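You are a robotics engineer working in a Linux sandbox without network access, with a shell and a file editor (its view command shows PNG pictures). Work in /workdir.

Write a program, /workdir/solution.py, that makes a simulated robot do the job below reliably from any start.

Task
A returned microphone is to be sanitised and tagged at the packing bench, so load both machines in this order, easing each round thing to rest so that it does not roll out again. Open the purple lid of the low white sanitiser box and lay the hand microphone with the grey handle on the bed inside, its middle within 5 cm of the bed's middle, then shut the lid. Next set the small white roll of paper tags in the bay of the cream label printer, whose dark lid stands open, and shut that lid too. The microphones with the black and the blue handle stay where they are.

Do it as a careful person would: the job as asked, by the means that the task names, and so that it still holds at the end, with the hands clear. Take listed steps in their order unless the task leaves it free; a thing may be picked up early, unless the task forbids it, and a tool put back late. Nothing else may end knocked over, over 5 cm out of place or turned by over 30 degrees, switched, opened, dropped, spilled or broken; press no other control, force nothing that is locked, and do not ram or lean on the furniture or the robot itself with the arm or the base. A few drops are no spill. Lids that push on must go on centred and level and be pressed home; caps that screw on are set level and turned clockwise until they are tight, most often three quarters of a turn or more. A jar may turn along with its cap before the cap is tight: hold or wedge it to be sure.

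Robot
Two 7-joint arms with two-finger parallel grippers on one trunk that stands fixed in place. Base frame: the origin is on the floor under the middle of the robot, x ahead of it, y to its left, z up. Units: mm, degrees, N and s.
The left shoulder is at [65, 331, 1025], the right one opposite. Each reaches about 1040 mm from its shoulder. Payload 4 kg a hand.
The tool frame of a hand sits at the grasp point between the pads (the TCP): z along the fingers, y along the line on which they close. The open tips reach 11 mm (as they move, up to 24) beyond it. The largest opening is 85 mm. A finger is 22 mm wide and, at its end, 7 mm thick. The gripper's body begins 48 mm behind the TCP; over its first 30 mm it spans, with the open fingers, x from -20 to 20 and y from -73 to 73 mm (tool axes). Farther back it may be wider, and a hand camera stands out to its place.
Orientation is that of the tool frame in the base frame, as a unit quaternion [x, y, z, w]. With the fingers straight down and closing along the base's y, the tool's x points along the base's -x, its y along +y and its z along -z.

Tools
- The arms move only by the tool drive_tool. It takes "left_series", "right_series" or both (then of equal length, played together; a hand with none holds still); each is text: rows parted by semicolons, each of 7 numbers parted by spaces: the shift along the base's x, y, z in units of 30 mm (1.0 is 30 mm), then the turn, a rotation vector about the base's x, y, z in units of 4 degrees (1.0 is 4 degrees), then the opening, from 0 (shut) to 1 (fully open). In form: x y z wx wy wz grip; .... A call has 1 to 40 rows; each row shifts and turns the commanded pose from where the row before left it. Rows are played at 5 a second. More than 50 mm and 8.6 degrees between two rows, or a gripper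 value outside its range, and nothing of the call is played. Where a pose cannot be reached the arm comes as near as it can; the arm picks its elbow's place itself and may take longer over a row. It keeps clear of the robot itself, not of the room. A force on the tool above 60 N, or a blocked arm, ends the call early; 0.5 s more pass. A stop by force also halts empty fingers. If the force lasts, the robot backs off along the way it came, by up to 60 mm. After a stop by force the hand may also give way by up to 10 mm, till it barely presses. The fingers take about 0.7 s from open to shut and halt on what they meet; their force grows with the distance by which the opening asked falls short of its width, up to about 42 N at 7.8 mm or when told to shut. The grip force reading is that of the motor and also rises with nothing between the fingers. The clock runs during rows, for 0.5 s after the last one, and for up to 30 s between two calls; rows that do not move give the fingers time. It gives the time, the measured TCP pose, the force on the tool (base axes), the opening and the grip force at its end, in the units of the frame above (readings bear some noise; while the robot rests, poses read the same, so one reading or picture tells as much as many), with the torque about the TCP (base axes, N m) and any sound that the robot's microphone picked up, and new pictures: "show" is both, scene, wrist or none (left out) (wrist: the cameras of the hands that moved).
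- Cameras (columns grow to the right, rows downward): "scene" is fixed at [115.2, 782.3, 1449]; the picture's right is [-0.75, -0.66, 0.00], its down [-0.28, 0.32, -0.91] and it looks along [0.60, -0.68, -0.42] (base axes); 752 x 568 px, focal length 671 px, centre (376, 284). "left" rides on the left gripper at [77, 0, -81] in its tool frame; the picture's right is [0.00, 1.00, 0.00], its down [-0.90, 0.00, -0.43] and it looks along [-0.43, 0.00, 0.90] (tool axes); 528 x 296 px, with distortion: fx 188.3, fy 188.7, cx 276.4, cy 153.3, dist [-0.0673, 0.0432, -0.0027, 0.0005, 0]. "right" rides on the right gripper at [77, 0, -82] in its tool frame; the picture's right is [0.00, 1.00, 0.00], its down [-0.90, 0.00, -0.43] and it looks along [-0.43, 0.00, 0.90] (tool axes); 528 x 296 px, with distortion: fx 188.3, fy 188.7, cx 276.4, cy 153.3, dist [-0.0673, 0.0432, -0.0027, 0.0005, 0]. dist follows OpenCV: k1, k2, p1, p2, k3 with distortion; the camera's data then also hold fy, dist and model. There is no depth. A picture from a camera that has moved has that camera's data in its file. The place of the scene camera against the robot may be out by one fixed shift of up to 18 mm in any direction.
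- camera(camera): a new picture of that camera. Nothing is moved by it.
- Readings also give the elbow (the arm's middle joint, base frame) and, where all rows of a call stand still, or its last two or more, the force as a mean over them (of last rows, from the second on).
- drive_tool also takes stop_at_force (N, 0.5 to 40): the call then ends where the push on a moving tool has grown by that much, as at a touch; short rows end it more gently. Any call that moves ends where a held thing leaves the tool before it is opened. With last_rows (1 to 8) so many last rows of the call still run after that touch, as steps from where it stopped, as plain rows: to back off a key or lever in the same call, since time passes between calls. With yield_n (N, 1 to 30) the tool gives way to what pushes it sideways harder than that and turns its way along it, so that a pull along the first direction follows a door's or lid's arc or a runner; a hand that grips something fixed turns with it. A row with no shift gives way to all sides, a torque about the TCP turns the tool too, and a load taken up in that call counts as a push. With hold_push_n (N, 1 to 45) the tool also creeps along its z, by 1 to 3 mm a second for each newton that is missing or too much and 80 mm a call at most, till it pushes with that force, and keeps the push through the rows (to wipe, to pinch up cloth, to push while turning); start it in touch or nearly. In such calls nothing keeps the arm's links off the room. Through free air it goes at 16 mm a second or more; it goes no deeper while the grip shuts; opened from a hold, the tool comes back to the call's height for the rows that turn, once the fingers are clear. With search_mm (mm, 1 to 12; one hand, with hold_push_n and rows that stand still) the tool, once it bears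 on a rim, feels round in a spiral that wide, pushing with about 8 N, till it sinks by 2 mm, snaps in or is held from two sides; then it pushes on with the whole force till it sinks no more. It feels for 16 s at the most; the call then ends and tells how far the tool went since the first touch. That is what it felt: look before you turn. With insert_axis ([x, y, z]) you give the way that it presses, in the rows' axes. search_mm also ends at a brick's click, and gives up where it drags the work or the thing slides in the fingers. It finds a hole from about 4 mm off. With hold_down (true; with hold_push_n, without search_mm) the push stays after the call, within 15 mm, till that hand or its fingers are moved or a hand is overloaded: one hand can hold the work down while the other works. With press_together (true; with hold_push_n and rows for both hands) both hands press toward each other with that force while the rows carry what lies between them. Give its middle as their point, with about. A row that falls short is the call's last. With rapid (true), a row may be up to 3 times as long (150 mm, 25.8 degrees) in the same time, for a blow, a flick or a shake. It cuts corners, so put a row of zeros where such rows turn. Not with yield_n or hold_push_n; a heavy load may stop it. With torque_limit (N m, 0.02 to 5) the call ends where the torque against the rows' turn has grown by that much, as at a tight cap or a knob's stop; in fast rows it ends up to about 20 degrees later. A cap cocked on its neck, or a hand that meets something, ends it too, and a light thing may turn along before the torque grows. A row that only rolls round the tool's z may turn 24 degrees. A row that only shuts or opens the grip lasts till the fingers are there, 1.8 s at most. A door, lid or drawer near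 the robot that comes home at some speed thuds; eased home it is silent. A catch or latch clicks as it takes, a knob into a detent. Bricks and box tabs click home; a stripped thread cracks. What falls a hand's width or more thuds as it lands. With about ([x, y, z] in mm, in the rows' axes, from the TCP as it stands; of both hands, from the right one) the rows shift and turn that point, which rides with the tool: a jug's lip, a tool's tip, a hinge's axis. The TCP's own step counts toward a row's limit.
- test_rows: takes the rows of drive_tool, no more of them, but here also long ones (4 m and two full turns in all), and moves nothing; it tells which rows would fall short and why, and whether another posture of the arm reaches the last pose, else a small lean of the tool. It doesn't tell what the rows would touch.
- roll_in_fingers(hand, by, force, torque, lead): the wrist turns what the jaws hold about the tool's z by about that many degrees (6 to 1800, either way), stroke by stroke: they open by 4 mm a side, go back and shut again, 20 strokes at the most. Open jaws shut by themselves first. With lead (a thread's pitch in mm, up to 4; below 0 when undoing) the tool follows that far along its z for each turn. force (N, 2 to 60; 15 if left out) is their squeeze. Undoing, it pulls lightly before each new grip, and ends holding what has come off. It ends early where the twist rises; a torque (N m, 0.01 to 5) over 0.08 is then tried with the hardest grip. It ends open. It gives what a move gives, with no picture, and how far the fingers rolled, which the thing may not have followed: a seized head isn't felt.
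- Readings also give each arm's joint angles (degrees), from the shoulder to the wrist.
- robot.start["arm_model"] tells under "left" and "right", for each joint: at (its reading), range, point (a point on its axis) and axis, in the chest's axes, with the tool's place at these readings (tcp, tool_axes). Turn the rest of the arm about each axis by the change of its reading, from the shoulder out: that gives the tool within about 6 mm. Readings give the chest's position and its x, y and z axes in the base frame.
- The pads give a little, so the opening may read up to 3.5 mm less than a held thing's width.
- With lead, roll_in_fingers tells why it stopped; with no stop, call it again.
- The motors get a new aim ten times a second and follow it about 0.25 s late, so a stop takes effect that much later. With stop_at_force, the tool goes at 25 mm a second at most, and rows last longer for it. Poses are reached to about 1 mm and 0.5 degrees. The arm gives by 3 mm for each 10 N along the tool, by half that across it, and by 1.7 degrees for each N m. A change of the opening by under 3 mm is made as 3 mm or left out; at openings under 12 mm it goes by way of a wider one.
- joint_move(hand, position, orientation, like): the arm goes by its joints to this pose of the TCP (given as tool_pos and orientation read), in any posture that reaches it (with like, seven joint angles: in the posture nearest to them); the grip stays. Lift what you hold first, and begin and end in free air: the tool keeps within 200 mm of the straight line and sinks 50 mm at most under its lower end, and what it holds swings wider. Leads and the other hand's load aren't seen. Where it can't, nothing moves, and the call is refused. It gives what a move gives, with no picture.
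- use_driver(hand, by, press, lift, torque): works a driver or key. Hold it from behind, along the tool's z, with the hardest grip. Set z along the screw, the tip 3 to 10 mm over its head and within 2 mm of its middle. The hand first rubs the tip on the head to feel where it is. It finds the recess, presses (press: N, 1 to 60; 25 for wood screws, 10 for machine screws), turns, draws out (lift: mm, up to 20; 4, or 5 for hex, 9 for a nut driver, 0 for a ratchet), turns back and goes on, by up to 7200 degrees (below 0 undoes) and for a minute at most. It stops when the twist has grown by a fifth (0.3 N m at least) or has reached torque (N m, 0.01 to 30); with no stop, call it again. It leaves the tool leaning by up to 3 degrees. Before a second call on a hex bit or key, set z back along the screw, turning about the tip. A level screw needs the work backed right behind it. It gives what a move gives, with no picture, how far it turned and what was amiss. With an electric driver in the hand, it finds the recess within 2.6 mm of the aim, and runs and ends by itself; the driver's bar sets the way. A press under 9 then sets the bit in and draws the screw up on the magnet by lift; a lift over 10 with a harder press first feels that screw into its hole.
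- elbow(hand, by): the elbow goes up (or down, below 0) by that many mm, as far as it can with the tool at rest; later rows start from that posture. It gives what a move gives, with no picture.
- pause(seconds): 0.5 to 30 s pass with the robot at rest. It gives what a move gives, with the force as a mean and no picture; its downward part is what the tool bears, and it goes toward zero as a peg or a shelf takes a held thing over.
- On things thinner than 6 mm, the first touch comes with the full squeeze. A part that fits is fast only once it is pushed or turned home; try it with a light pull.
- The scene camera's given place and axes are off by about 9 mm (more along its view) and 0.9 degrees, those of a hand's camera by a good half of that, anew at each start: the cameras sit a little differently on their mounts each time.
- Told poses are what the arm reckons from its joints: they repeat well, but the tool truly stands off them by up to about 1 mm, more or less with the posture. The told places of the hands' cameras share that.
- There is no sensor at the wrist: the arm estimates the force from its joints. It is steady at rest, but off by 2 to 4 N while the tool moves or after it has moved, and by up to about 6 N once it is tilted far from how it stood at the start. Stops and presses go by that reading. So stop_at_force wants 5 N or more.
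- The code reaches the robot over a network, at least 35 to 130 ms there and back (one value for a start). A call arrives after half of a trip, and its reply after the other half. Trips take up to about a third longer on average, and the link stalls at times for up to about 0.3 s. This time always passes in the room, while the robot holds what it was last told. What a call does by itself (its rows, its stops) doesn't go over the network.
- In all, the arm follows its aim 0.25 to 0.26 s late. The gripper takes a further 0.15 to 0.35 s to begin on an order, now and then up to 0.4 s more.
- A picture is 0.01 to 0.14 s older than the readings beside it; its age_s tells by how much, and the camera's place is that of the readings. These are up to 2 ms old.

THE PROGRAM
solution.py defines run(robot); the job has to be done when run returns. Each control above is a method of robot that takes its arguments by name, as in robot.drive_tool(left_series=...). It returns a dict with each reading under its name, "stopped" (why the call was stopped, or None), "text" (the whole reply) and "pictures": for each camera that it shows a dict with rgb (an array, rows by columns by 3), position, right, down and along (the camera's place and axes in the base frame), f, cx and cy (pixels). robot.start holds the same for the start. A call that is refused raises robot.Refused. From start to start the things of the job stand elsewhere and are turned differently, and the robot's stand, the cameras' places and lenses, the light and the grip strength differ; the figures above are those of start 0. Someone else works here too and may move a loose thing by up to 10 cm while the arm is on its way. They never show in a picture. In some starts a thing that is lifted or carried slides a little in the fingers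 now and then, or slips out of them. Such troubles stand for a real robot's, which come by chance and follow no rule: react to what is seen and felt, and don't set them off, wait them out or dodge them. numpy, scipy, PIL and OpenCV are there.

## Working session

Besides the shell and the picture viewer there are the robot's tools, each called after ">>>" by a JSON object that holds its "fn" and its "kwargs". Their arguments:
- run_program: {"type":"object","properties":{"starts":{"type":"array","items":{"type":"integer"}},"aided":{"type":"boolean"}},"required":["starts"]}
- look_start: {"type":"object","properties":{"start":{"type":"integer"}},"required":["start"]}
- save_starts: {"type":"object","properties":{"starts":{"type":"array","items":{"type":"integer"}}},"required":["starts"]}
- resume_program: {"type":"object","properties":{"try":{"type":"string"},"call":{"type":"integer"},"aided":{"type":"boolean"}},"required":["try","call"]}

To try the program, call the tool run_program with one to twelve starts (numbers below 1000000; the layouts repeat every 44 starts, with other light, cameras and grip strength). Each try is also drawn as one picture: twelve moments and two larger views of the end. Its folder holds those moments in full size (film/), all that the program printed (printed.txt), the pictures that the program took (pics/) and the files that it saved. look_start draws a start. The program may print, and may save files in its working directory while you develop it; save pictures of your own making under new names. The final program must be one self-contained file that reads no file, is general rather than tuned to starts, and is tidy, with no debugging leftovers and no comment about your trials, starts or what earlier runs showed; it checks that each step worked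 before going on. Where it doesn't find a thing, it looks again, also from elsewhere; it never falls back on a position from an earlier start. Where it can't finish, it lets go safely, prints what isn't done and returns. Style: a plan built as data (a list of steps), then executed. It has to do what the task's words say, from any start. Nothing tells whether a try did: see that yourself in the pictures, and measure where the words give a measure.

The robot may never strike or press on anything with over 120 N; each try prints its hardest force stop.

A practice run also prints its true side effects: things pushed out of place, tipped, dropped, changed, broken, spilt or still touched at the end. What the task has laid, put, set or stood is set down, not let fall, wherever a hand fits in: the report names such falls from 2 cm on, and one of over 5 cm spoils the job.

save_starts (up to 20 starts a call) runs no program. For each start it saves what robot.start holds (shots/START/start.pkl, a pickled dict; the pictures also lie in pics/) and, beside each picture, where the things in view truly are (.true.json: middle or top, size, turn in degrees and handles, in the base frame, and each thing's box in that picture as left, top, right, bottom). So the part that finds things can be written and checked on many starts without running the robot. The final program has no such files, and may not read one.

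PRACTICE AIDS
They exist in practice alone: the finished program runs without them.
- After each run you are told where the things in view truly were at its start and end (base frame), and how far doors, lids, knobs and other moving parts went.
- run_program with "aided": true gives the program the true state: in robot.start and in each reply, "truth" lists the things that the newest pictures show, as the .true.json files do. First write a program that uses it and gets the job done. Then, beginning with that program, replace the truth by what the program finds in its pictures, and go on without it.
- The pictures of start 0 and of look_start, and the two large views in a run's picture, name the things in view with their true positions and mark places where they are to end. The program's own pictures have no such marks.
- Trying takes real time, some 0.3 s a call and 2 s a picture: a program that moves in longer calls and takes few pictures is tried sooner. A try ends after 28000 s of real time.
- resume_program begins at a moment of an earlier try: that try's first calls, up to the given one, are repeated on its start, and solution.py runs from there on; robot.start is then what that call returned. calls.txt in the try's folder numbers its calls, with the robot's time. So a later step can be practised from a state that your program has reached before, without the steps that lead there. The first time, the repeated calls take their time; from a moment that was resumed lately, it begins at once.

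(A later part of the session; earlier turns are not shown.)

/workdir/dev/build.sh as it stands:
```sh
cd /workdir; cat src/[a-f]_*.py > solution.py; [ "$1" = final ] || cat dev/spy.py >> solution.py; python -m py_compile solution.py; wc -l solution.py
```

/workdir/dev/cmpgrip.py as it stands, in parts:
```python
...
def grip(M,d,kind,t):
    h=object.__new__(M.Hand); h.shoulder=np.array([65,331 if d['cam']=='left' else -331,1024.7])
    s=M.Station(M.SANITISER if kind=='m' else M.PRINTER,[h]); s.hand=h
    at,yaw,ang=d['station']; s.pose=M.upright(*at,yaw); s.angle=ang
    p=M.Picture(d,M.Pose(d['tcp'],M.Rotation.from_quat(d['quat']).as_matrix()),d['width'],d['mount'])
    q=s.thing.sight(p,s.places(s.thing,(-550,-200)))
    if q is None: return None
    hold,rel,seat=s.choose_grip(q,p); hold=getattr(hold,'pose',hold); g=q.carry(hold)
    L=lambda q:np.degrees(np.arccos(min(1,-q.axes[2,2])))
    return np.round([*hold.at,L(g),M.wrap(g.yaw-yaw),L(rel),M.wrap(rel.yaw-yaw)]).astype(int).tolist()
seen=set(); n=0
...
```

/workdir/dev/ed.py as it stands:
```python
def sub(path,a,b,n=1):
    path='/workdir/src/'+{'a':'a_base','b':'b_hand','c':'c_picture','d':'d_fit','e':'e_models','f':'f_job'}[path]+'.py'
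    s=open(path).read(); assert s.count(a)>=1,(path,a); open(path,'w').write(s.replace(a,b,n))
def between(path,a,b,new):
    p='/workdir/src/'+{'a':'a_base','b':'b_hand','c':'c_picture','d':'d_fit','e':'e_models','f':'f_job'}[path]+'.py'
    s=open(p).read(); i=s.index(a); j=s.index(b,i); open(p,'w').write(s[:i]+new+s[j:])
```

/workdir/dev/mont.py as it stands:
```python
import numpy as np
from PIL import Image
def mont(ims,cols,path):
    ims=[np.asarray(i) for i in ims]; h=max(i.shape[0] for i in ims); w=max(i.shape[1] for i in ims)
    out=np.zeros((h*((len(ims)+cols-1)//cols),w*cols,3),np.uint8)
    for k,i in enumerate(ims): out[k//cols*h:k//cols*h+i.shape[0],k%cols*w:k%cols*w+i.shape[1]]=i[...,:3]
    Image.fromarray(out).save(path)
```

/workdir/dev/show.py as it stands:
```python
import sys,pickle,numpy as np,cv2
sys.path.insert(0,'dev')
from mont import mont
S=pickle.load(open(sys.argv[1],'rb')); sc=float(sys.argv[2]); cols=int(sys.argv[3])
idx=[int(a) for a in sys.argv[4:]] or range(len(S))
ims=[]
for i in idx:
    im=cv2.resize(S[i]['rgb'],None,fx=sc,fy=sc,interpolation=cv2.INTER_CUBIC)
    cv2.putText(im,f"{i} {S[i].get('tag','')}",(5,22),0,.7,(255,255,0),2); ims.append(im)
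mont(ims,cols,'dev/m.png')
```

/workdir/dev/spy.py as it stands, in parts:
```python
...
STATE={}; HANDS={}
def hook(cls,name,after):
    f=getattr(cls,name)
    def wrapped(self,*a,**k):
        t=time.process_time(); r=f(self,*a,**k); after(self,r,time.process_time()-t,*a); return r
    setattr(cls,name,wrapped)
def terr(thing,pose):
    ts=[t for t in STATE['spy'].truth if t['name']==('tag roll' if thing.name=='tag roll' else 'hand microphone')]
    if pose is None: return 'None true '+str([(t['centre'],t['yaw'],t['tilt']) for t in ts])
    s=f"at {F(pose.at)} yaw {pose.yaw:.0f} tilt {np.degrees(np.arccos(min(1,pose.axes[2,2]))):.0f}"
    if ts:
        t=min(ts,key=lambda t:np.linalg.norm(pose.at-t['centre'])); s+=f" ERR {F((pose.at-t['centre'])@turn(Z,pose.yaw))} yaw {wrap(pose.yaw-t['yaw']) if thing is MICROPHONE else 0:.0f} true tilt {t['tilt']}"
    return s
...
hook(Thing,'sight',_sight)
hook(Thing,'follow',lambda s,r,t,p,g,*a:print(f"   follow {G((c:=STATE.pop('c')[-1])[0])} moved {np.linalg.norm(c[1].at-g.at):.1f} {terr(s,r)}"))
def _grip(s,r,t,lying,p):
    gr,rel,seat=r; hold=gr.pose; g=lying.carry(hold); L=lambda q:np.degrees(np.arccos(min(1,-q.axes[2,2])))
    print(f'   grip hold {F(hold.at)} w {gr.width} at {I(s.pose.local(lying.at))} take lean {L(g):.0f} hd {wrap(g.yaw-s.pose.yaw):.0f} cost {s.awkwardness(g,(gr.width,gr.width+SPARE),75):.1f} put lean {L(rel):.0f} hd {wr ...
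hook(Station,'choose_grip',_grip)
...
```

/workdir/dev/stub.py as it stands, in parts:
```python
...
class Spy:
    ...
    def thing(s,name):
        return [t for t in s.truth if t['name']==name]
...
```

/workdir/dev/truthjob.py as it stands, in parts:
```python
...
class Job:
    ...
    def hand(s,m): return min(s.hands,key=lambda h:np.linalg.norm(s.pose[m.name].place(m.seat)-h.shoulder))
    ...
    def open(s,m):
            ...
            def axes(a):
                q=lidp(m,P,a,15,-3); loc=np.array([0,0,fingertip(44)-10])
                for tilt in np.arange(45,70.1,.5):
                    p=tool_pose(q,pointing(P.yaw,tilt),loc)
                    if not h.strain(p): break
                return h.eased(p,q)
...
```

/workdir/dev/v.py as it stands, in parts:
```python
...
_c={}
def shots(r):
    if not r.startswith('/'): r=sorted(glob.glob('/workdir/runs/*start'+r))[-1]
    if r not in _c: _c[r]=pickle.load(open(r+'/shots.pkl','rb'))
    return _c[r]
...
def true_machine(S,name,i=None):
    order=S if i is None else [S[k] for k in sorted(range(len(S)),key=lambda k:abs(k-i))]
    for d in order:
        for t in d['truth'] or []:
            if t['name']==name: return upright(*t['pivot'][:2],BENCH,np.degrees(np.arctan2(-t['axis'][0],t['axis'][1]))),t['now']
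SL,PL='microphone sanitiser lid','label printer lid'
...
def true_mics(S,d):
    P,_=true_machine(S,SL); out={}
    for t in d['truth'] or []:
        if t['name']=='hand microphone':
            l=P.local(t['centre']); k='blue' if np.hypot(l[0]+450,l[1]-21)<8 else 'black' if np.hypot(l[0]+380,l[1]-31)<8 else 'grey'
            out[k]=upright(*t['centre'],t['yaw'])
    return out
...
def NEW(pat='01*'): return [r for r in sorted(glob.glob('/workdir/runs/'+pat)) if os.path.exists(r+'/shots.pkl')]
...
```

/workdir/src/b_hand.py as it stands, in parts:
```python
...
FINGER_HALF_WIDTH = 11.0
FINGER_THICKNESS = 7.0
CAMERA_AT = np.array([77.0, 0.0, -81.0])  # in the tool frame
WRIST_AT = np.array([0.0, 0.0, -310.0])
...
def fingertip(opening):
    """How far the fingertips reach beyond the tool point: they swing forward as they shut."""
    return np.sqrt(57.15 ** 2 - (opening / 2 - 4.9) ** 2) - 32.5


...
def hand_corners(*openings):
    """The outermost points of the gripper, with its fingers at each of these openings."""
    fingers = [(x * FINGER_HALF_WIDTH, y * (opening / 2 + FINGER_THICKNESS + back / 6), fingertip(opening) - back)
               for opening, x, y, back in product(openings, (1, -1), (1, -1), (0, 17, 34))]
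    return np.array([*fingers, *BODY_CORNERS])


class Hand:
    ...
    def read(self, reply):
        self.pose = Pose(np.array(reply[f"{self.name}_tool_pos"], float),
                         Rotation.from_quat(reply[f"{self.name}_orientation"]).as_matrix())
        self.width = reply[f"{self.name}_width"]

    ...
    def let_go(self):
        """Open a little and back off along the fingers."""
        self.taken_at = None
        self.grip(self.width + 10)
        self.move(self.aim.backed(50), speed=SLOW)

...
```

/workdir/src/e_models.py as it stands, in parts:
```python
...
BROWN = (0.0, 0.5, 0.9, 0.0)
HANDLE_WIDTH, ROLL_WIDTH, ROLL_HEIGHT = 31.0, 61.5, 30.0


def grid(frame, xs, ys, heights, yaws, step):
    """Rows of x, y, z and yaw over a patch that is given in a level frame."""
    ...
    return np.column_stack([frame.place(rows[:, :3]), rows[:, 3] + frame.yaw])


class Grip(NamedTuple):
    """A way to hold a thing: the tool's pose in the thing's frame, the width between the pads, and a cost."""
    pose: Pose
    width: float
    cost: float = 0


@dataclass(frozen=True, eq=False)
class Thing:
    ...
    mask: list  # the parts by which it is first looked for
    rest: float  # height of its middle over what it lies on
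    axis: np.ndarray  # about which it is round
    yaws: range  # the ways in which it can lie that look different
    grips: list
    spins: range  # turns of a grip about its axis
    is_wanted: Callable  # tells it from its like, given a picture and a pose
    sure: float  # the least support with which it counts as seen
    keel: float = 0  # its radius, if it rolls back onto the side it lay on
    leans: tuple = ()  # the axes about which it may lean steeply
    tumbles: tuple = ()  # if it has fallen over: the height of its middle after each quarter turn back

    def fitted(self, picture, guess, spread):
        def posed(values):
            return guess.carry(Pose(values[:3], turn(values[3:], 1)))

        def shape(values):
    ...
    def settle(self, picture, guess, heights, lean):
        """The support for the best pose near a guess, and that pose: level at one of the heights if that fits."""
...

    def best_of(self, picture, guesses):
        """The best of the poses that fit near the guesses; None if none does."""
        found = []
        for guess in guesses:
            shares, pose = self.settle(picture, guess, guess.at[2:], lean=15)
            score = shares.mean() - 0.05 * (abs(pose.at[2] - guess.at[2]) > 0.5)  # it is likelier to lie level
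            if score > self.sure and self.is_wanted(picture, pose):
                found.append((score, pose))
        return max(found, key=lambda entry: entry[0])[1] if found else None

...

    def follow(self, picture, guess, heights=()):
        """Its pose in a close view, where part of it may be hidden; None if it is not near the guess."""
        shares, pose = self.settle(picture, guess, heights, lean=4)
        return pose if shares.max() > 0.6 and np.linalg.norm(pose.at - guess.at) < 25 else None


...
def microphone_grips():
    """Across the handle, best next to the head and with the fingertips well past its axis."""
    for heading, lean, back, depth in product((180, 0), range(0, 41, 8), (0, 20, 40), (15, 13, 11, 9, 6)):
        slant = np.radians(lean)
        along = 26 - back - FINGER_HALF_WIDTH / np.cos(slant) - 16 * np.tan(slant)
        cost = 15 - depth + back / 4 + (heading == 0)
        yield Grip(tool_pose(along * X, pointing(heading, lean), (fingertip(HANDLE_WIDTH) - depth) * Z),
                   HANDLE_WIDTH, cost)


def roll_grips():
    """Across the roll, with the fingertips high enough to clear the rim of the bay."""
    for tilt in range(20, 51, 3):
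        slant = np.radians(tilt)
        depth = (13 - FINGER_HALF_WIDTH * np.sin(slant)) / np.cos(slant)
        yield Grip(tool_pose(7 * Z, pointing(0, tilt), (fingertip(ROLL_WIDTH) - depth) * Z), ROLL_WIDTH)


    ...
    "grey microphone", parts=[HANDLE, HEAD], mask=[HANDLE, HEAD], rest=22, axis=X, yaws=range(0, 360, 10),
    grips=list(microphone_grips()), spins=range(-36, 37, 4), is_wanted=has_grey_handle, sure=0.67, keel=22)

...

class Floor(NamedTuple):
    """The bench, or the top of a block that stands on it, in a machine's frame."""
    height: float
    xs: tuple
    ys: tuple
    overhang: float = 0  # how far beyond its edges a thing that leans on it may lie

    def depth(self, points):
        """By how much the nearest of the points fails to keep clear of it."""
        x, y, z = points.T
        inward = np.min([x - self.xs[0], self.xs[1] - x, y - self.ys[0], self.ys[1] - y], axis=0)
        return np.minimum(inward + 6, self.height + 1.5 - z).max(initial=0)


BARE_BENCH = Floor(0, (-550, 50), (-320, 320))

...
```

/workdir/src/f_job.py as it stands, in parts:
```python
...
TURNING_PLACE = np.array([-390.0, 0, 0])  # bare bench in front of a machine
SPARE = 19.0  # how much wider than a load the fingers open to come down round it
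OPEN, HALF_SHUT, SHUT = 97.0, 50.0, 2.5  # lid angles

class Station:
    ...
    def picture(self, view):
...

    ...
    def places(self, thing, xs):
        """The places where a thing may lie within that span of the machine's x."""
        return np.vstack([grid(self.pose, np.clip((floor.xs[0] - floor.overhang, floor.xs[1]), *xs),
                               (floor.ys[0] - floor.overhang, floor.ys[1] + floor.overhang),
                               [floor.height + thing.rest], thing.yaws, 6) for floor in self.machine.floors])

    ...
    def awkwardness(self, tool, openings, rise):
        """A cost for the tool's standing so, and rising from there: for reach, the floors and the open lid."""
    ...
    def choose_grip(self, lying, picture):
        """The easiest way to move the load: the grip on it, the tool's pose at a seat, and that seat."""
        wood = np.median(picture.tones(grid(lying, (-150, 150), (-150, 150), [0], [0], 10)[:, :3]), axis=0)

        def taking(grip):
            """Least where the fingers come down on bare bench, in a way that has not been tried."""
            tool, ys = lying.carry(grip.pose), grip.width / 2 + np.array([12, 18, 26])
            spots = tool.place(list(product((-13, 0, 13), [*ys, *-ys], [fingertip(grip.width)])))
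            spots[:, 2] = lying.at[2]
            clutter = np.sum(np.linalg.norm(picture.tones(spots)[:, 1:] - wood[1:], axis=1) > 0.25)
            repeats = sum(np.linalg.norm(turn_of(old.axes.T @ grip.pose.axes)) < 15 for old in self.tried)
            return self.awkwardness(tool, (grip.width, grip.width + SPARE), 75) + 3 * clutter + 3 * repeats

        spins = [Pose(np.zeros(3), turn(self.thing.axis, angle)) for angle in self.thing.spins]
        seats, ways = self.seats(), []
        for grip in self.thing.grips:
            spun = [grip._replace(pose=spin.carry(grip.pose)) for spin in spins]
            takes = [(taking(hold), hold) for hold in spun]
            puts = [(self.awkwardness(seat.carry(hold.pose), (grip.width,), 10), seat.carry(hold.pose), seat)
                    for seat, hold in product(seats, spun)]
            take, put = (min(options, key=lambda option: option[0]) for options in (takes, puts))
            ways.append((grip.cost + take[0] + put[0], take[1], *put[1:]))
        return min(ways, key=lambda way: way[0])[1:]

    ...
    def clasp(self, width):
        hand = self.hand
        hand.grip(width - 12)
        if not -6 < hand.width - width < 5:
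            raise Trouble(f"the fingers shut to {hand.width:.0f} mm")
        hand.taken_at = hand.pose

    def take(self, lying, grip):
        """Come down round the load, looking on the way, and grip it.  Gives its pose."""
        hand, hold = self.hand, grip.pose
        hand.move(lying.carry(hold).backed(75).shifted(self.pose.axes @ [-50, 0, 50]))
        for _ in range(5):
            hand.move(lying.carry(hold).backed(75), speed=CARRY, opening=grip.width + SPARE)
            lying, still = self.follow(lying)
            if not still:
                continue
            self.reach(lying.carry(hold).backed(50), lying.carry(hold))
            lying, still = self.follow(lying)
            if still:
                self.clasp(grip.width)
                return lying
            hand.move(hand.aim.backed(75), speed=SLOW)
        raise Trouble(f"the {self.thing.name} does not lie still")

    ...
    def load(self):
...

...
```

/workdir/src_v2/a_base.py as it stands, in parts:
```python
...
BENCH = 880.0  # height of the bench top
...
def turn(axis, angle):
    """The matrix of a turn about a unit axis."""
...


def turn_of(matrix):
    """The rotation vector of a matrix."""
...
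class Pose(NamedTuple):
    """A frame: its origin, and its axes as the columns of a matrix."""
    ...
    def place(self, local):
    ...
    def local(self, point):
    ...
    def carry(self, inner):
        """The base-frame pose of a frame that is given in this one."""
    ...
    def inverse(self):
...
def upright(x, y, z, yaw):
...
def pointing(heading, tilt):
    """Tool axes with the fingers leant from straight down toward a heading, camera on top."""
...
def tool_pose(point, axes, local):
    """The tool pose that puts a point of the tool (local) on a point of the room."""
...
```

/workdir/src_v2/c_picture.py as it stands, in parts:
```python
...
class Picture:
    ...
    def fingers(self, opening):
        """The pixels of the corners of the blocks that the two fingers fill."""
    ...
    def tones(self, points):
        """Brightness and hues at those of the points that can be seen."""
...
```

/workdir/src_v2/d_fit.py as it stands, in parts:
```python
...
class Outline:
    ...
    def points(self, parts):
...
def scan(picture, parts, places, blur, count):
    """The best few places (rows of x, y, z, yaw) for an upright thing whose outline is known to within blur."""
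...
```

```bash
cd /workdir; sed -n '/load.search/,/INJECTED/p' runs/027_start117/log.txt | grep -v " pic \|withdraw" | cut -c1-200 | head -48; python - <<'EOF'
import pickle
S=pickle.load(open('/workdir/runs/027_start117/shots.pkl','rb'))
for i,d in enumerate(S[:24]):
    print(i,d['call'],d['tag'],[(t['centre'],t['yaw'],t['tilt']) for t in d['truth'] or [] if t['name']=='hand microphone' and t['centre'][0]>640])
EOF
```

```text
#28 t70 rd load.search p 611.1 -102.0 1130.9 F 0 -1 0 w 85.1 0 j 21 40 -37 44 48 100 -87 el 311 -239 1350  
   sight at 758.6 -187.5 902.0 yaw -126 tilt 0 ERR 2.6 -1.1 0.0 yaw 2 true tilt 1 T0 cpu 2.5 | 0.91(672 -120 902)q-0.49 h-0.01 0.88(759 -187 902)q-0.17 h-0.09 0.84(615 -78 902)q-0.28 h-0.42 0.47(553 -
   grip hold 13.5 -0.0 12.2 w 31.0 at -269 45 22 take lean 16 hd 99 cost 2.5 put lean 25 hd 96 cost 4.1 cpu 0.9
#31 t78 rd load.bring.take p 703.3 -179.4 1036.9 F 2 -1 -0 w 85.1 0 j -11 54 -65 46 42 86 23 el 389 -405 1276  
#32 t80 rd load.bring.take p 737.9 -213.4 987.4 F -0 0 1 w 49.9 0 j -13 60 -65 42 44 83 28 el 410 -418 1241  
   follow 0.00 0.00 moved 1.4 None true [([679.0, -198.0, 902.0], -130.0, 1), ([673.0, -119.0, 902.0], -130.0, 1), ([616.0, -77.0, 902.0], -125.0, 1)]
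Could not lay the grey microphone on the bed: the grey microphone is no longer where it was seen.
#41 t98 rd load.search p 612.0 -103.2 1129.5 F -0 -1 -0 w 85.1 0 j 22 40 -35 44 47 100 -86 el 310 -238 1351  
   sight at 677.7 -198.9 902.0 yaw -130 tilt 0 ERR 1.6 -0.4 -0.0 yaw -0 true tilt 1 T0 cpu 2.2 | 0.98(672 -121 902)q-0.49 h-0.02 0.87(615 -79 902)q-0.29 h-0.44 0.80(678 -199 902)q-0.19 h-0.08 0.56(555
   grip hold 14.7 -4.0 14.0 w 31.0 at -319 -21 22 take lean 18 hd 97 cost 2.6 put lean 29 hd 94 cost 3.9 cpu 1.0
#44 t106 rd load.bring.take p 607.6 -166.0 1039.4 F 0 -1 -0 w 85.1 0 j -9 38 -60 75 48 77 1 el 310 -379 1360  
#45 t108 rd load.bring.take p 642.9 -201.1 988.7 F -1 -1 1 w 49.9 0 j -12 43 -57 76 51 70 4 el 333 -397 1338  
   follow 1.00 0.78 moved 0.8 at 678.0 -198.2 902.0 yaw -129 tilt 0 ERR 0.8 -0.6 0.0 yaw 1 true tilt 1
#48 t112 rd bring.take.reach p 665.1 -205.5 919.8 F -2 -2 5 w 52.4 1 j -11 48 -54 79 56 64 1 el 364 -399 1307  
   follow 0.98 0.77 moved 2.5 at 680.0 -199.8 902.0 yaw -129 tilt 0 ERR -0.2 -0.2 0.0 yaw 1 true tilt 1
#51 t116 rd take.clasp.grip p 665.7 -202.2 931.2 F -5 2 19 w 25.5 32 j -11 48 -54 78 55 64 2 el 360 -399 1312  
#52 t117 rd load.bring.put p 665.4 -205.4 946.8 F -1 -1 -2 w 16.7 0 j -12 47 -56 76 54 67 3 el 357 -401 1314 stopped in row 4 (right hand): the held thing left the tool; the commanded  
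Could not lay the grey microphone on the bed: it slipped out of the right hand.
#59 t130 rd load.search p 611.1 -103.0 1128.6 F -0 -1 1 w 84.7 0 j 22 40 -36 45 48 100 -87 el 310 -239 1351  
   sight at 686.3 -207.7 902.0 yaw -131 tilt 0 ERR 1.6 -0.8 -0.0 yaw 0 true tilt 1 T0 cpu 2.4 | 0.88(696 -132 902)q-0.53 h0.00 0.84(614 -79 902)q-0.28 h-0.43 0.79(686 -208 902)q-0.18 h-0.09 0.58(553 -
   grip hold 15.0 0.0 14.7 w 31.0 at -306 -21 22 take lean 0 hd 94 cost 0.8 put lean 36 hd 90 cost 4.6 cpu 1.3
#62 t138 rd load.bring.take p 640.0 -182.1 1041.8 F 0 -0 0 w 84.7 0 j -3 51 -57 44 41 99 17 el 382 -357 1294  
#63 t140 rd load.bring.take p 676.1 -218.7 991.9 F 0 0 1 w 49.9 0 j -6 56 -58 42 45 96 21 el 404 -375 1263  
   follow 0.92 0.72 moved 2.2 at 688.5 -207.4 902.0 yaw -132 tilt 0 ERR -0.0 0.7 0.0 yaw -1 true tilt 1
#66 t145 rd bring.take.reach p 677.3 -218.0 917.2 F -1 -1 1 w 49.9 0 j -8 59 -55 52 45 86 16 el 413 -391 1245  
   follow 1.00 0.80 moved 0.4 at 688.9 -207.2 902.0 yaw -132 tilt 0 ERR -0.4 0.8 0.0 yaw -1 true tilt 1
#69 t147 rd take.clasp.grip p 677.6 -218.0 917.7 F -1 -2 0 w 31.2 41 j -8 59 -55 52 45 86 16 el 413 -391 1245  
#70 t149 rd load.bring.put p 678.2 -217.6 990.6 F 0 0 -5 w 31.2 40 j -6 56 -56 42 44 96 20 el 404 -373 1263  
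#71 t152 rd load.bring.put p 843.8 -356.1 987.4 F 0 -1 -3 w 31.2 41 j -2 60 -40 37 68 76 20 el 423 -347 1237  
#72 t153 rd load.bring.put p 835.0 -348.1 987.3 F -0 -0 -3 w 31.2 41 j -2 59 -40 40 68 76 17 el 418 -347 1245  
#73 t154 rd load.bring.put p 834.2 -348.2 987.7 F 0 0 1 w 46.4 0 j -2 59 -40 41 68 75 17 el 418 -348 1246  
Could not lay the grey microphone on the bed: INJECTED at -101 -15 107.
#80 t167 rd load.search p 611.8 -103.2 1129.7 F -1 -0 0 w 85.1 0 j 22 40 -36 44 47 100 -86 el 310 -238 1350  
   sight None true [([879.0, -367.0, 938.0], -139.0, 90), ([616.0, -77.0, 902.0], -125.0, 1), ([699.0, -133.0, 898.0], -158.0, 89)] T0 cpu 2.4 | 0.90(697 -132 902)q-0.52 h0.01 0.89(615 -79 902)q-0.28 
#83 t173 rd load.search p 803.3 -299.8 1064.9 F 1 -1 -1 w 85.1 0 j 4 53 -32 32 53 83 -65 el 393 -311 1281  
   sight at 874.1 -363.4 942.0 yaw -134 tilt 0 ERR 0.8 -6.1 4.0 yaw 5 true tilt 90 T0 cpu 2.6 | 0.87(874 -363 942)q-0.14 h-0.09 0.54(907 -345 902)q0.30 h-0.93 0.48(936 -383 902)q-0.01 h-0.04 0.43(934 
#86 t178 rd shut_lid.look p 774.1 -265.8 1065.8 F 1 -2 1 w 85.1 0 j 13 45 -22 59 67 73 -91 el 348 -269 1326  
   measure sanitiser 0.89 918.0 -409.8 -44.9 94.5 ERR -1.0 0.2 0.1 -1.3 cpu 1.2
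#89 t183 rd shut_lid.pull_lid p 926.1 -420.1 1073.1 F -0 -2 1 w 62.5 0 j 6 59 -11 44 84 55 -92 el 418 -298 1244  
#90 t185 rd shut_lid.pull_lid p 957.2 -449.5 1057.8 F 0 -1 2 w 62.5 0 j 4 65 -11 34 82 53 -86 el 440 -310 1204  
#91 t187 rd shut_lid.pull_lid.grip p 957.2 -449.6 1057.9 F 1 -1 3 w 44.0 21 j 4 65 -11 34 82 53 -86 el 440 -310 1204  
#92 t190 rd shut_lid.pull_lid p 879.5 -371.5 1073.8 F 0 -2 4 w 44.0 20 j 5 56 -23 35 68 69 -72 el 409 -305 1259  
#93 t191 rd shut_lid.pull_lid.grip p 880.3 -372.4 1071.6 F 0 -2 1 w 61.6 0 j 5 57 -24 35 68 69 -72 el 409 -305 1258  
#94 t192 rd shut_lid.pull_lid p 852.1 -344.3 1101.7 F 2 -3 1 w 61.6 0 j 7 52 -23 40 68 72 -74 el 388 -295 1287  
#95 t194 rd shut_lid.look p 774.7 -266.6 1065.6 F 1 -1 -0 w 85.1 0 j 12 45 -24 59 68 74 -91 el 352 -272 1323  
   measure sanitiser 1.17 917.9 -409.6 -44.9 48.0 ERR -1.1 0.4 0.1 0.1 cpu 1.1
   sight at 871.7 -358.9 946.8 yaw -137 tilt 6 ERR -0.2 -10.9 8.8 yaw 2 true tilt 90 T0 cpu 2.4 | 0.83(872 -359 947)q-0.16 h-0.09 0.62(918 -349 902)q-0.04 h0.01 0.62(861 -351 902)q-0.24 h0.11 0.59(940
#98 t201 rd shut_lid.push_lid p 904.2 -401.9 1078.1 F 0 -2 0 w 0.0 33 j -4 57 -32 32 61 63 -62 el 408 -360 1259  
0 5 locate.survey [([761.0, -186.0, 902.0], -128.0, 1), ([673.0, -119.0, 902.0], -130.0, 1)]
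1 8 locate.survey [([761.0, -186.0, 902.0], -128.0, 1), ([673.0, -119.0, 902.0], -130.0, 1)]
2 11 locate [([761.0, -186.0, 902.0], -128.0, 1), ([673.0, -119.0, 902.0], -130.0, 1)]
3 14 locate [([761.0, -186.0, 902.0], -128.0, 1), ([673.0, -119.0, 902.0], -130.0, 1)]
4 17 locate [([761.0, -186.0, 902.0], -128.0, 1), ([673.0, -119.0, 902.0], -130.0, 1)]
5 20 open_lid.look [([761.0, -186.0, 902.0], -128.0, 1), ([673.0, -119.0, 902.0], -130.0, 1)]
6 27 open_lid.look [([761.0, -186.0, 902.0], -128.0, 1), ([673.0, -119.0, 902.0], -130.0, 1)]
7 30 load.search [([761.0, -186.0, 902.0], -128.0, 1), ([673.0, -119.0, 902.0], -130.0, 1)]
8 34 bring.take.follow [([679.0, -198.0, 902.0], -130.0, 1), ([673.0, -119.0, 902.0], -130.0, 1)]
9 43 load.search [([679.0, -198.0, 902.0], -130.0, 1), ([673.0, -119.0, 902.0], -130.0, 1)]
10 47 bring.take.follow [([679.0, -198.0, 902.0], -130.0, 1), ([673.0, -119.0, 902.0], -130.0, 1)]
11 50 bring.take.follow [([680.0, -200.0, 902.0], -130.0, 1), ([699.0, -133.0, 898.0], -158.0, 89)]
12 61 load.search [([688.0, -207.0, 902.0], -131.0, 1), ([699.0, -133.0, 898.0], -158.0, 89)]
13 65 bring.take.follow [([688.0, -207.0, 902.0], -131.0, 1), ([699.0, -133.0, 898.0], -158.0, 89)]
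14 68 bring.take.follow [([688.0, -207.0, 902.0], -131.0, 1), ([699.0, -133.0, 898.0], -158.0, 89)]
15 82 load.search [([879.0, -367.0, 938.0], -139.0, 90), ([699.0, -133.0, 898.0], -158.0, 89)]
16 85 load.search [([879.0, -367.0, 938.0], -139.0, 90), ([699.0, -133.0, 898.0], -158.0, 89)]
17 88 shut_lid.look [([879.0, -367.0, 938.0], -139.0, 90), ([699.0, -133.0, 898.0], -158.0, 89)]
18 97 shut_lid.look [([879.0, -367.0, 938.0], -139.0, 90), ([699.0, -133.0, 898.0], -158.0, 89)]
19 105 shut_lid.look [([879.0, -367.0, 938.0], -139.0, 90), ([699.0, -133.0, 898.0], -158.0, 89)]
20 109 locate.survey [([879.0, -367.0, 938.0], -139.0, 90), ([699.0, -133.0, 898.0], -158.0, 89)]
21 112 locate.survey [([879.0, -367.0, 938.0], -139.0, 90), ([699.0, -133.0, 898.0], -158.0, 89)]
22 115 locate.survey [([879.0, -367.0, 938.0], -139.0, 90), ([699.0, -133.0, 898.0], -158.0, 89)]
23 118 locate.survey [([879.0, -367.0, 938.0], -139.0, 90)]
```

```bash
cd /workdir/dev; python show.py ../runs/027_start117/shots.pkl 1.4 2 9 10 11 12; cat > mine.py <<'EOF'
from v import *
import v,re
seen={}
for r in NEW('0[012]*'):
    S=shots(r); v._c.clear()
    try: P,_=true_machine(S,SL)
    except Exception: continue
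    L=[]
    for d in S:
        if d.get('machine','sanitiser')!='sanitiser': continue
        m=true_mics(S,d)
        if 'grey' in m and m['grey'].at[2]<905:
            q=P.inverse().carry(m['grey']); t=(round(q.at[0]),round(q.at[1]),round(q.yaw))
            if not L or np.abs(np.subtract(t,L[-1])).max()>8: L.append(t)
    if L: seen.setdefault(int(r.split('start')[-1]),L)
black=upright(-380,31,0,-85); s=np.linspace(-77,77,32); rad=np.interp(s,(-77,30,38,71,77),(10,15.7,22.6,22.6,16))
def gap(t):
    a=upright(t[0],t[1],0,t[2]).place(s[:,None]*X); b=black.place(s[:,None]*X)
    D=np.linalg.norm(a[:,None]-b,axis=2)-rad[:,None]-rad
    return round(D.min()),round(D[(s>0)&(s<28)].min())
for k,L in sorted(seen.items()):
    if len(L)>1 or gap(L[0])[1]<35: print(k,[(t,gap(t)) for t in L[:2]])
print(len(seen))
EOF
python mine.py; cd ..; grep -h "clasp.grip" runs/0[12]*/log.txt | awk '{for(i=1;i<NF;i++) if($i=="w") print int($(i+1)+.5)}' | sort -n | uniq -c | tr '\n' ';'; echo; grep -h "^   follow [0-9.]* [0-9.]* moved" runs/0[12]*/log.txt | grep ERR | sed -E 's/.*ERR ([-0-9.]+) ([-0-9.]+) .*/\1 \2/' | python -c "
import sys,numpy as np
a=np.abs(np.loadtxt(sys.stdin)); print(len(a),np.quantile(a,[.5,.9,.99,1],axis=0))"
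```

```text
48 [((-310, 41, -90), (20, 32))]
52 [((-310, 41, -90), (20, 32))]
56 [((-310, 41, -90), (20, 32))]
79 [((-372, -128, 3), (50, 51)), ((-349, -127, 3), (53, 55))]
90 [((-264, -18, -94), (64, 71)), ((-248, 32, -95), (75, 89))]
92 [((-310, 41, -90), (20, 32))]
94 [((-303, 67, 83), (31, 54)), ((-266, -8, 80), (67, 74))]
95 [((-310, 41, -90), (20, 32))]
96 [((-310, 41, -90), (20, 32)), ((-301, -18, -90), (31, 35))]
99 [((-310, 41, -90), (20, 32))]
100 [((-310, 41, -90), (20, 32))]
101 [((-310, 41, -90), (20, 32)), ((-271, 43, -83), (66, 74))]
109 [((-266, 97, 105), (81, 89)), ((-257, 18, 106), (74, 85))]
115 [((-310, 41, -90), (20, 32))]
118 [((-310, 41, -90), (20, 32))]
120 [((-310, 41, -90), (20, 32))]
121 [((-325, -119, 3), (47, 58)), ((-371, -136, 2), (59, 60))]
122 [((-337, -110, 173), (20, 30))]
123 [((-372, -128, 3), (50, 51)), ((-417, -90, 7), (0, 12))]
124 [((-305, 13, -88), (26, 34)), ((-265, 32, -109), (42, 66))]
57
      1 26;      7 30;      5 31;      2 32;      4 61;    206 62;      1 64;
195 [[ 0.9    1.   ]
 [ 4.16   5.96 ]
 [ 9.124  8.554]
 [10.1    9.6  ]]Traceback (most recent call last):
  File "/workdir/dev/show.py", line 10, in <module>
    mont(ims,cols,'dev/m.png')
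    ~~~~^^^^^^^^^^^^^^^^^^^^^^
  File "/workdir/dev/mont.py", line 7, in mont
    Image.fromarray(out).save(path)
    ~~~~~~~~~~~~~~~~~~~~~~~~~^^^^^^
    fp = builtins.open(filename, "w+b")
FileNotFoundError: [Errno 2] No such file or directory: 'dev/m.png'
```

View /workdir/dev/m.png

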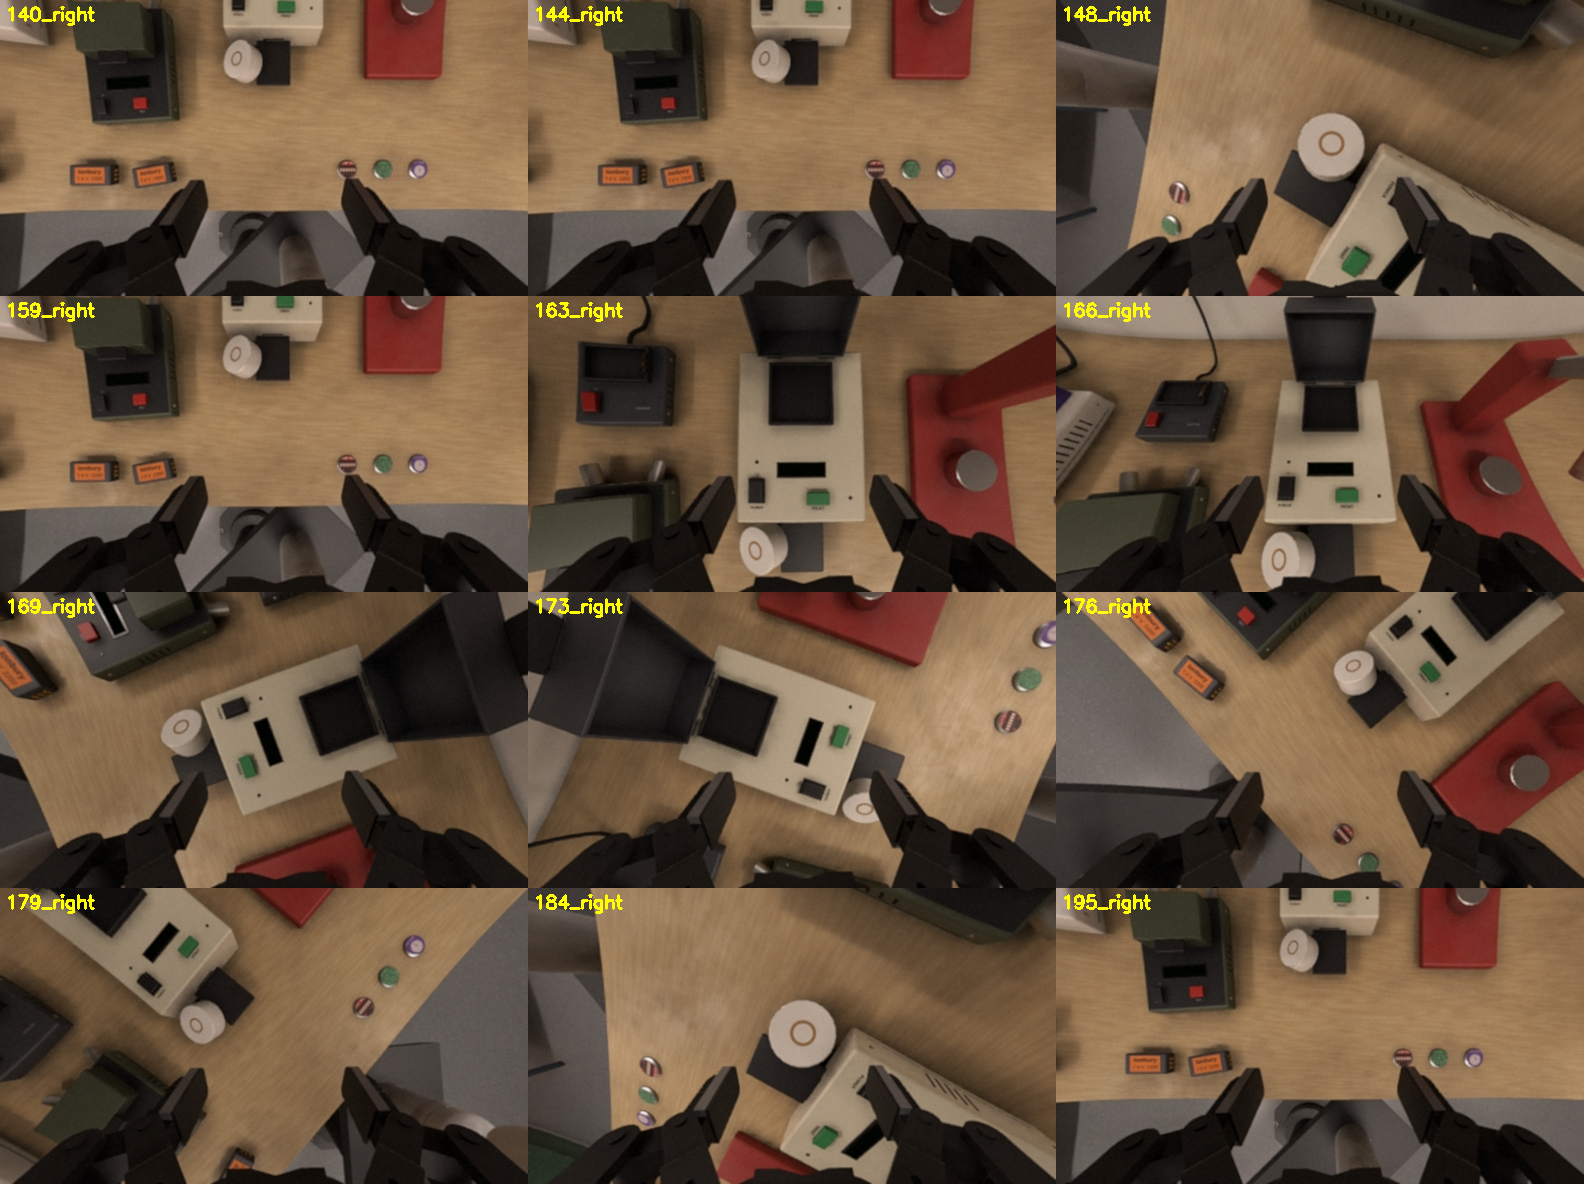

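```bash
cd /workdir; python dev/show.py runs/027_start117/shots.pkl 1.4 2 9 10 11 12; for r in runs/01*start123; do echo $r; grep -h "Could\|grip hold\|sight at\|follow \|reach\|clasp" $r/log.txt | cut -c1-175 | head -14; done
```

```text
runs/015_start123
   sight at 567.0 282.3 902.0 yaw 2 tilt 0 ERR -0.9 0.4 -0.0 yaw -1 true tilt 1 cpu 4.5 | 0.98(559 440 902)q-0.49 h-0.01 0.89(489 430 900)q-0.28 h-0.45 0.77(567 282 902)q-0.11
   grip hold 15.0 0.0 12.7 take lean 0 hd 2 cost 0.1 put lean 28 hd -90 cost 4.7 cpu 0.8
   follow 0.00 0.02 moved 1.3 None true [([523.0, 320.0, 902.0], 7.0, 1), ([560.0, 441.0, 902.0], -85.0, 1), ([490.0, 431.0, 902.0], -80.0, 1)]
Could not lay the grey microphone on the bed: the grey microphone is no longer where it was seen.
   sight at 521.4 319.1 897.3 yaw 7 tilt 1 ERR -1.7 -0.7 -4.7 yaw -0 true tilt 1 cpu 4.8 | 1.00(559 440 902)q-0.49 h-0.02 0.94(521 319 897)q-0.10 h-0.08 0.89(489 430 900)q-0.2
   grip hold 15.0 2.6 12.4 take lean 12 hd 7 cost 1.4 put lean 28 hd -90 cost 4.7 cpu 0.9
   follow 0.91 0.87 moved 5.1 at 523.2 319.6 902.0 yaw 7 tilt 0 ERR 0.1 -0.4 0.0 yaw -0 true tilt 1
   follow 0.93 0.82 moved 0.8 at 522.4 319.7 902.0 yaw 7 tilt 0 ERR -0.6 -0.2 0.0 yaw -0 true tilt 1
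   follow 0.86 0.78 moved 0.4 at 522.5 319.3 902.0 yaw 6 tilt 0 ERR -0.6 -0.6 -0.0 yaw -1 true tilt 1
Could not lay the grey microphone on the bed: INJECTED at -109 -16 104.
   sight at 893.5 409.9 942.0 yaw -81 tilt 0 ERR 0.5 -3.6 6.0 yaw 2 true tilt 154 cpu 4.6 | 0.75(894 410 942)q-0.19 h-0.09 0.59(902 451 895)q0.36 h-1.06 0.53(854 369 903)q0.01
   sight at 546.9 -155.9 895.0 yaw 1 tilt 0 ERR 1.0 1.0 0.0 yaw 0 true tilt 0 cpu 1.3 | 1.00(547 -156 895) 0.45(626 81 895) 0.44(622 127 895) 0.34(614 93 964)
   grip hold -6.0 -2.2 15.2 take lean 38 hd 20 cost 3.8 put lean 38 hd 10 cost 3.9 cpu 0.1
   follow 1.00 1.00 1.00 moved 0.9 at 546.0 -156.0 895.0 yaw 1 tilt 0 ERR 0.0 1.0 0.0 yaw 0 true tilt 0
```

View /workdir/dev/m.png

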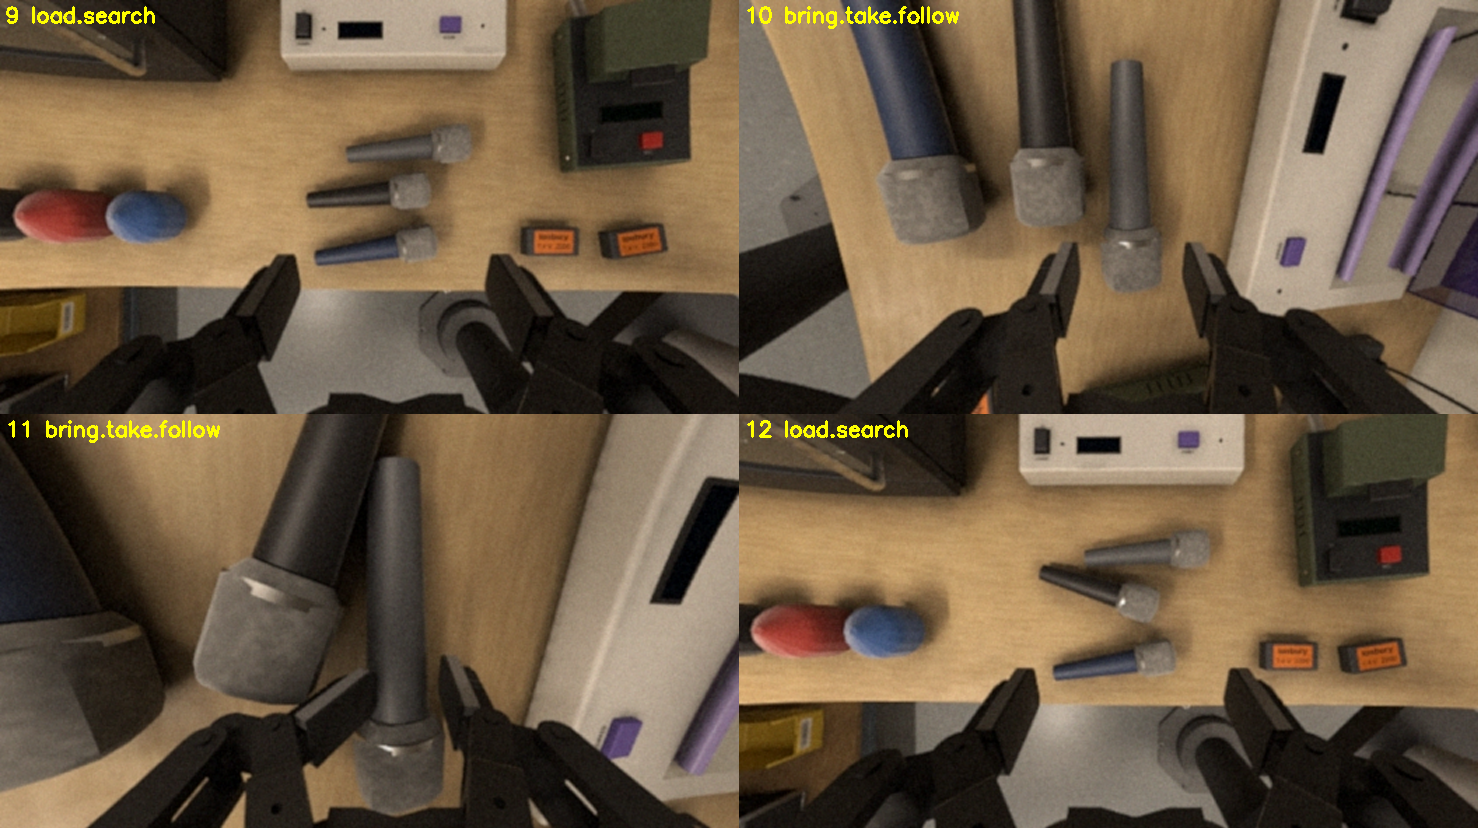

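```bash
cd /workdir; python - <<'EOF'
exec(open('dev/ed.py').read())
# ---- hand
sub('b','FINGER_THICKNESS = 7.0\n','FINGER_OUTLINE = (0, 34, 44), (7, 13, 32)  # distances from the tip, and the thickness there\n')
between('b','    fingers = [(x * FINGER','    return np.array([*fingers','''    fingers = [(x * FINGER_HALF_WIDTH, y * (opening / 2 + np.interp(back, *FINGER_OUTLINE)), fingertip(opening) - back)
               for opening, x, y, back in product(openings, (1, -1), (1, -1), range(0, 45, 4))]
''')
sub('b','''        """Open a little and back off along the fingers."""
        self.taken_at = None
        self.grip(self.width + 10)
''','''        """Open a little if the fingers press on something, and back off along them."""
        self.taken_at = None
        if self.width > self.opening + 2.5:
            self.grip(self.width + 10)
''')
# ---- models: the block class moves up, things get solids
s=open('src/e_models.py').read()
i=s.index('class Floor(NamedTuple):'); j=s.index('BARE_BENCH =')
s=s[:i]+s[j:]
s=s.replace('class Grip(NamedTuple):','''class Solid(NamedTuple):
    """The bench, or a block that stands on it, in a level frame."""
    top: float
    xs: tuple
    ys: tuple
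    overhang: float = 0  # how far beyond its edges a thing that leans on it may lie

    def depth(self, points):
        """By how much the nearest of the points fails to keep clear of it."""
        x, y, z = points.T
        inward = np.min([x - self.xs[0], self.xs[1] - x, y - self.ys[0], self.ys[1] - y], axis=0)
        return np.minimum(inward + 6, self.top + 1.5 - z).max(initial=0)


class Grip(NamedTuple):''').replace('Floor(','Solid(')
open('src/e_models.py','w').write(s)
between('e','    """A way to hold a thing','@dataclass','''    """A way to hold a thing."""
    pose: Pose  # of the tool, in the thing's frame
    width: float  # between the pads
    cost: float = 0
    spare: float = SPARE

    @property
    def opening(self):
        return self.width + self.spare


''')
sub('e','HANDLE_WIDTH, ROLL_WIDTH, ROLL_HEIGHT = 31.0, 61.5, 30.0\n','ROLL_WIDTH, ROLL_HEIGHT = 61.5, 30.0\nSPARE = 19.0  # how much wider than a thing the fingers open to come down round it, where there is room\n')
sub('f','SPARE = 19.0  # how much wider than a load the fingers open to come down round it\n','')
sub('e','''    keel: float = 0''','''    solids: tuple = ()  # the room that one of its like takes up
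    keel: float = 0''')
between('e','    def best_of(','    def follow(','''    def fits(self, picture, guesses):
        """The poses near the guesses that fit the picture, the surest first."""
        found = []
        for guess in guesses:
            shares, pose = self.settle(picture, guess, guess.at[2:], lean=15)
            score = shares.mean() - 0.05 * (abs(pose.at[2] - guess.at[2]) > 0.5)  # it is likelier to lie level
            found.append((score, pose))
        return [pose for score, pose in sorted(found, key=lambda entry: -entry[0]) if score > self.sure]

    def sightings(self, picture, places):
        """The poses of it and its like at about the places, lying level or else leaning on something."""
        level = [upright(*place) for place in scan(picture, self.mask, places, 6, 16)]
        leaning = (Pose(pose.at, pose.axes @ turn(axis, 28)) for pose, axis in product(level[:5], self.leans))
        return self.fits(picture, level) or self.fits(picture, leaning)

    def sight(self, picture, places):
        """Its pose if it lies at about one of the places; else None."""
        return next((pose for pose in self.sightings(picture, places) if self.is_wanted(picture, pose)), None)

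    def neighbours(self, picture, lying):
        """The poses of its like that lie on the bench around it."""
        places = grid(upright(*lying.at[:2], BENCH, 0), (-170, 171), (-170, 171), [self.rest], self.yaws, 6)
        found = [lying]
        for pose in self.sightings(picture, places) if self.solids else ():
            if all(np.linalg.norm(pose.at - known.at) > 30 for known in found) and not self.is_wanted(picture, pose):
                found.append(pose)
        return found[1:]

''')
between('e','    for heading, lean, back, depth in','def roll_grips','''    for heading, lean, back, depth in product((180, 0), range(0, 41, 8), (0, 20, 40), (15, 13, 11, 9, 6)):
        slant, width = np.radians(lean), 31 - back / 10
        along = 26 - back - FINGER_HALF_WIDTH / np.cos(slant) - 16 * np.tan(slant)
        pose = tool_pose(along * X, pointing(heading, lean), (fingertip(width) - depth) * Z)
        cost = 15 - depth + back / 4 + (heading == 0)
        yield Grip(pose, width, cost)
        yield Grip(pose, width, cost + 8, spare=10)


''')
sub('e','sure=0.67, keel=22)','sure=0.67, keel=22,\n    solids=(Solid(16, (-77, 30), (-14, 14)), Solid(23, (30, 77), (-23, 23))))')
# ---- job
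sub('f','floor.height','floor.top',9)
between('f','        def taking(grip):','        spins = [','''        neighbours = self.thing.neighbours(picture, lying)

        def taking(grip):
            """Least where the fingers come down on bare bench, clear of neighbours, in a way not yet tried."""
            tool, ys = lying.carry(grip.pose), grip.opening / 2 + np.array([2.5, 8.5, 16.5])
            spots = tool.place(list(product((-13, 0, 13), [*ys, *-ys], [fingertip(grip.width)])))
            spots[:, 2] = lying.at[2]
            clutter = np.sum(np.linalg.norm(picture.tones(spots)[:, 1:] - wood[1:], axis=1) > 0.25)
            corners = tool.place(hand_corners(grip.opening))
            too_near = max((solid.depth(other.local(corners))
                            for other, solid in product(neighbours, self.thing.solids)), default=0)
            repeats = sum(np.linalg.norm(turn_of(old.axes.T @ grip.pose.axes)) < 15 for old in self.tried)
            return self.awkwardness(tool, (grip.width, grip.opening), 75) + 10 * too_near + 3 * (clutter + repeats)

''')
sub('f','opening=grip.width + SPARE','opening=grip.opening')
sub('f','if not -6 < hand.width - width < 5:','if not -4 < hand.width - width < 5:')
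s=open('dev/spy.py').read()
s=s.replace("w {gr.width} at","w {gr.width}+{gr.spare} at").replace('(gr.width,gr.width+SPARE)','(gr.width,gr.opening)')
s=s.replace("hook(Thing,'follow'","hook(Thing,'neighbours',lambda s,r,t,*a:(STATE.pop('c',0),r and print('   neighbours',[terr(s,q) for q in r])))\nhook(Thing,'follow'")
open('dev/spy.py','w').write(s)
s=open('dev/cmpgrip.py').read()
s=s.replace("hold=getattr(hold,'pose',hold);","sp=getattr(hold,'spare',19); hold=getattr(hold,'pose',hold);").replace("[*hold.at,L(g)","[sp,*hold.at,L(g)")
open('dev/cmpgrip.py','w').write(s)
EOF
sh dev/build.sh; cd dev; time (OMP_NUM_THREADS=1 python cmpgrip.py 0 & OMP_NUM_THREADS=1 python cmpgrip.py 1; wait)
```

```text
1194 solution.py
s/015_start122 m [19, 11, -1, 12, 32, -5, 37, 102] [19, 11, 0, 12, 32, -7, 37, 102]
40 compared
45 compared
real	4m39.642s
user	8m36.527s
sys	0m3.051s
```

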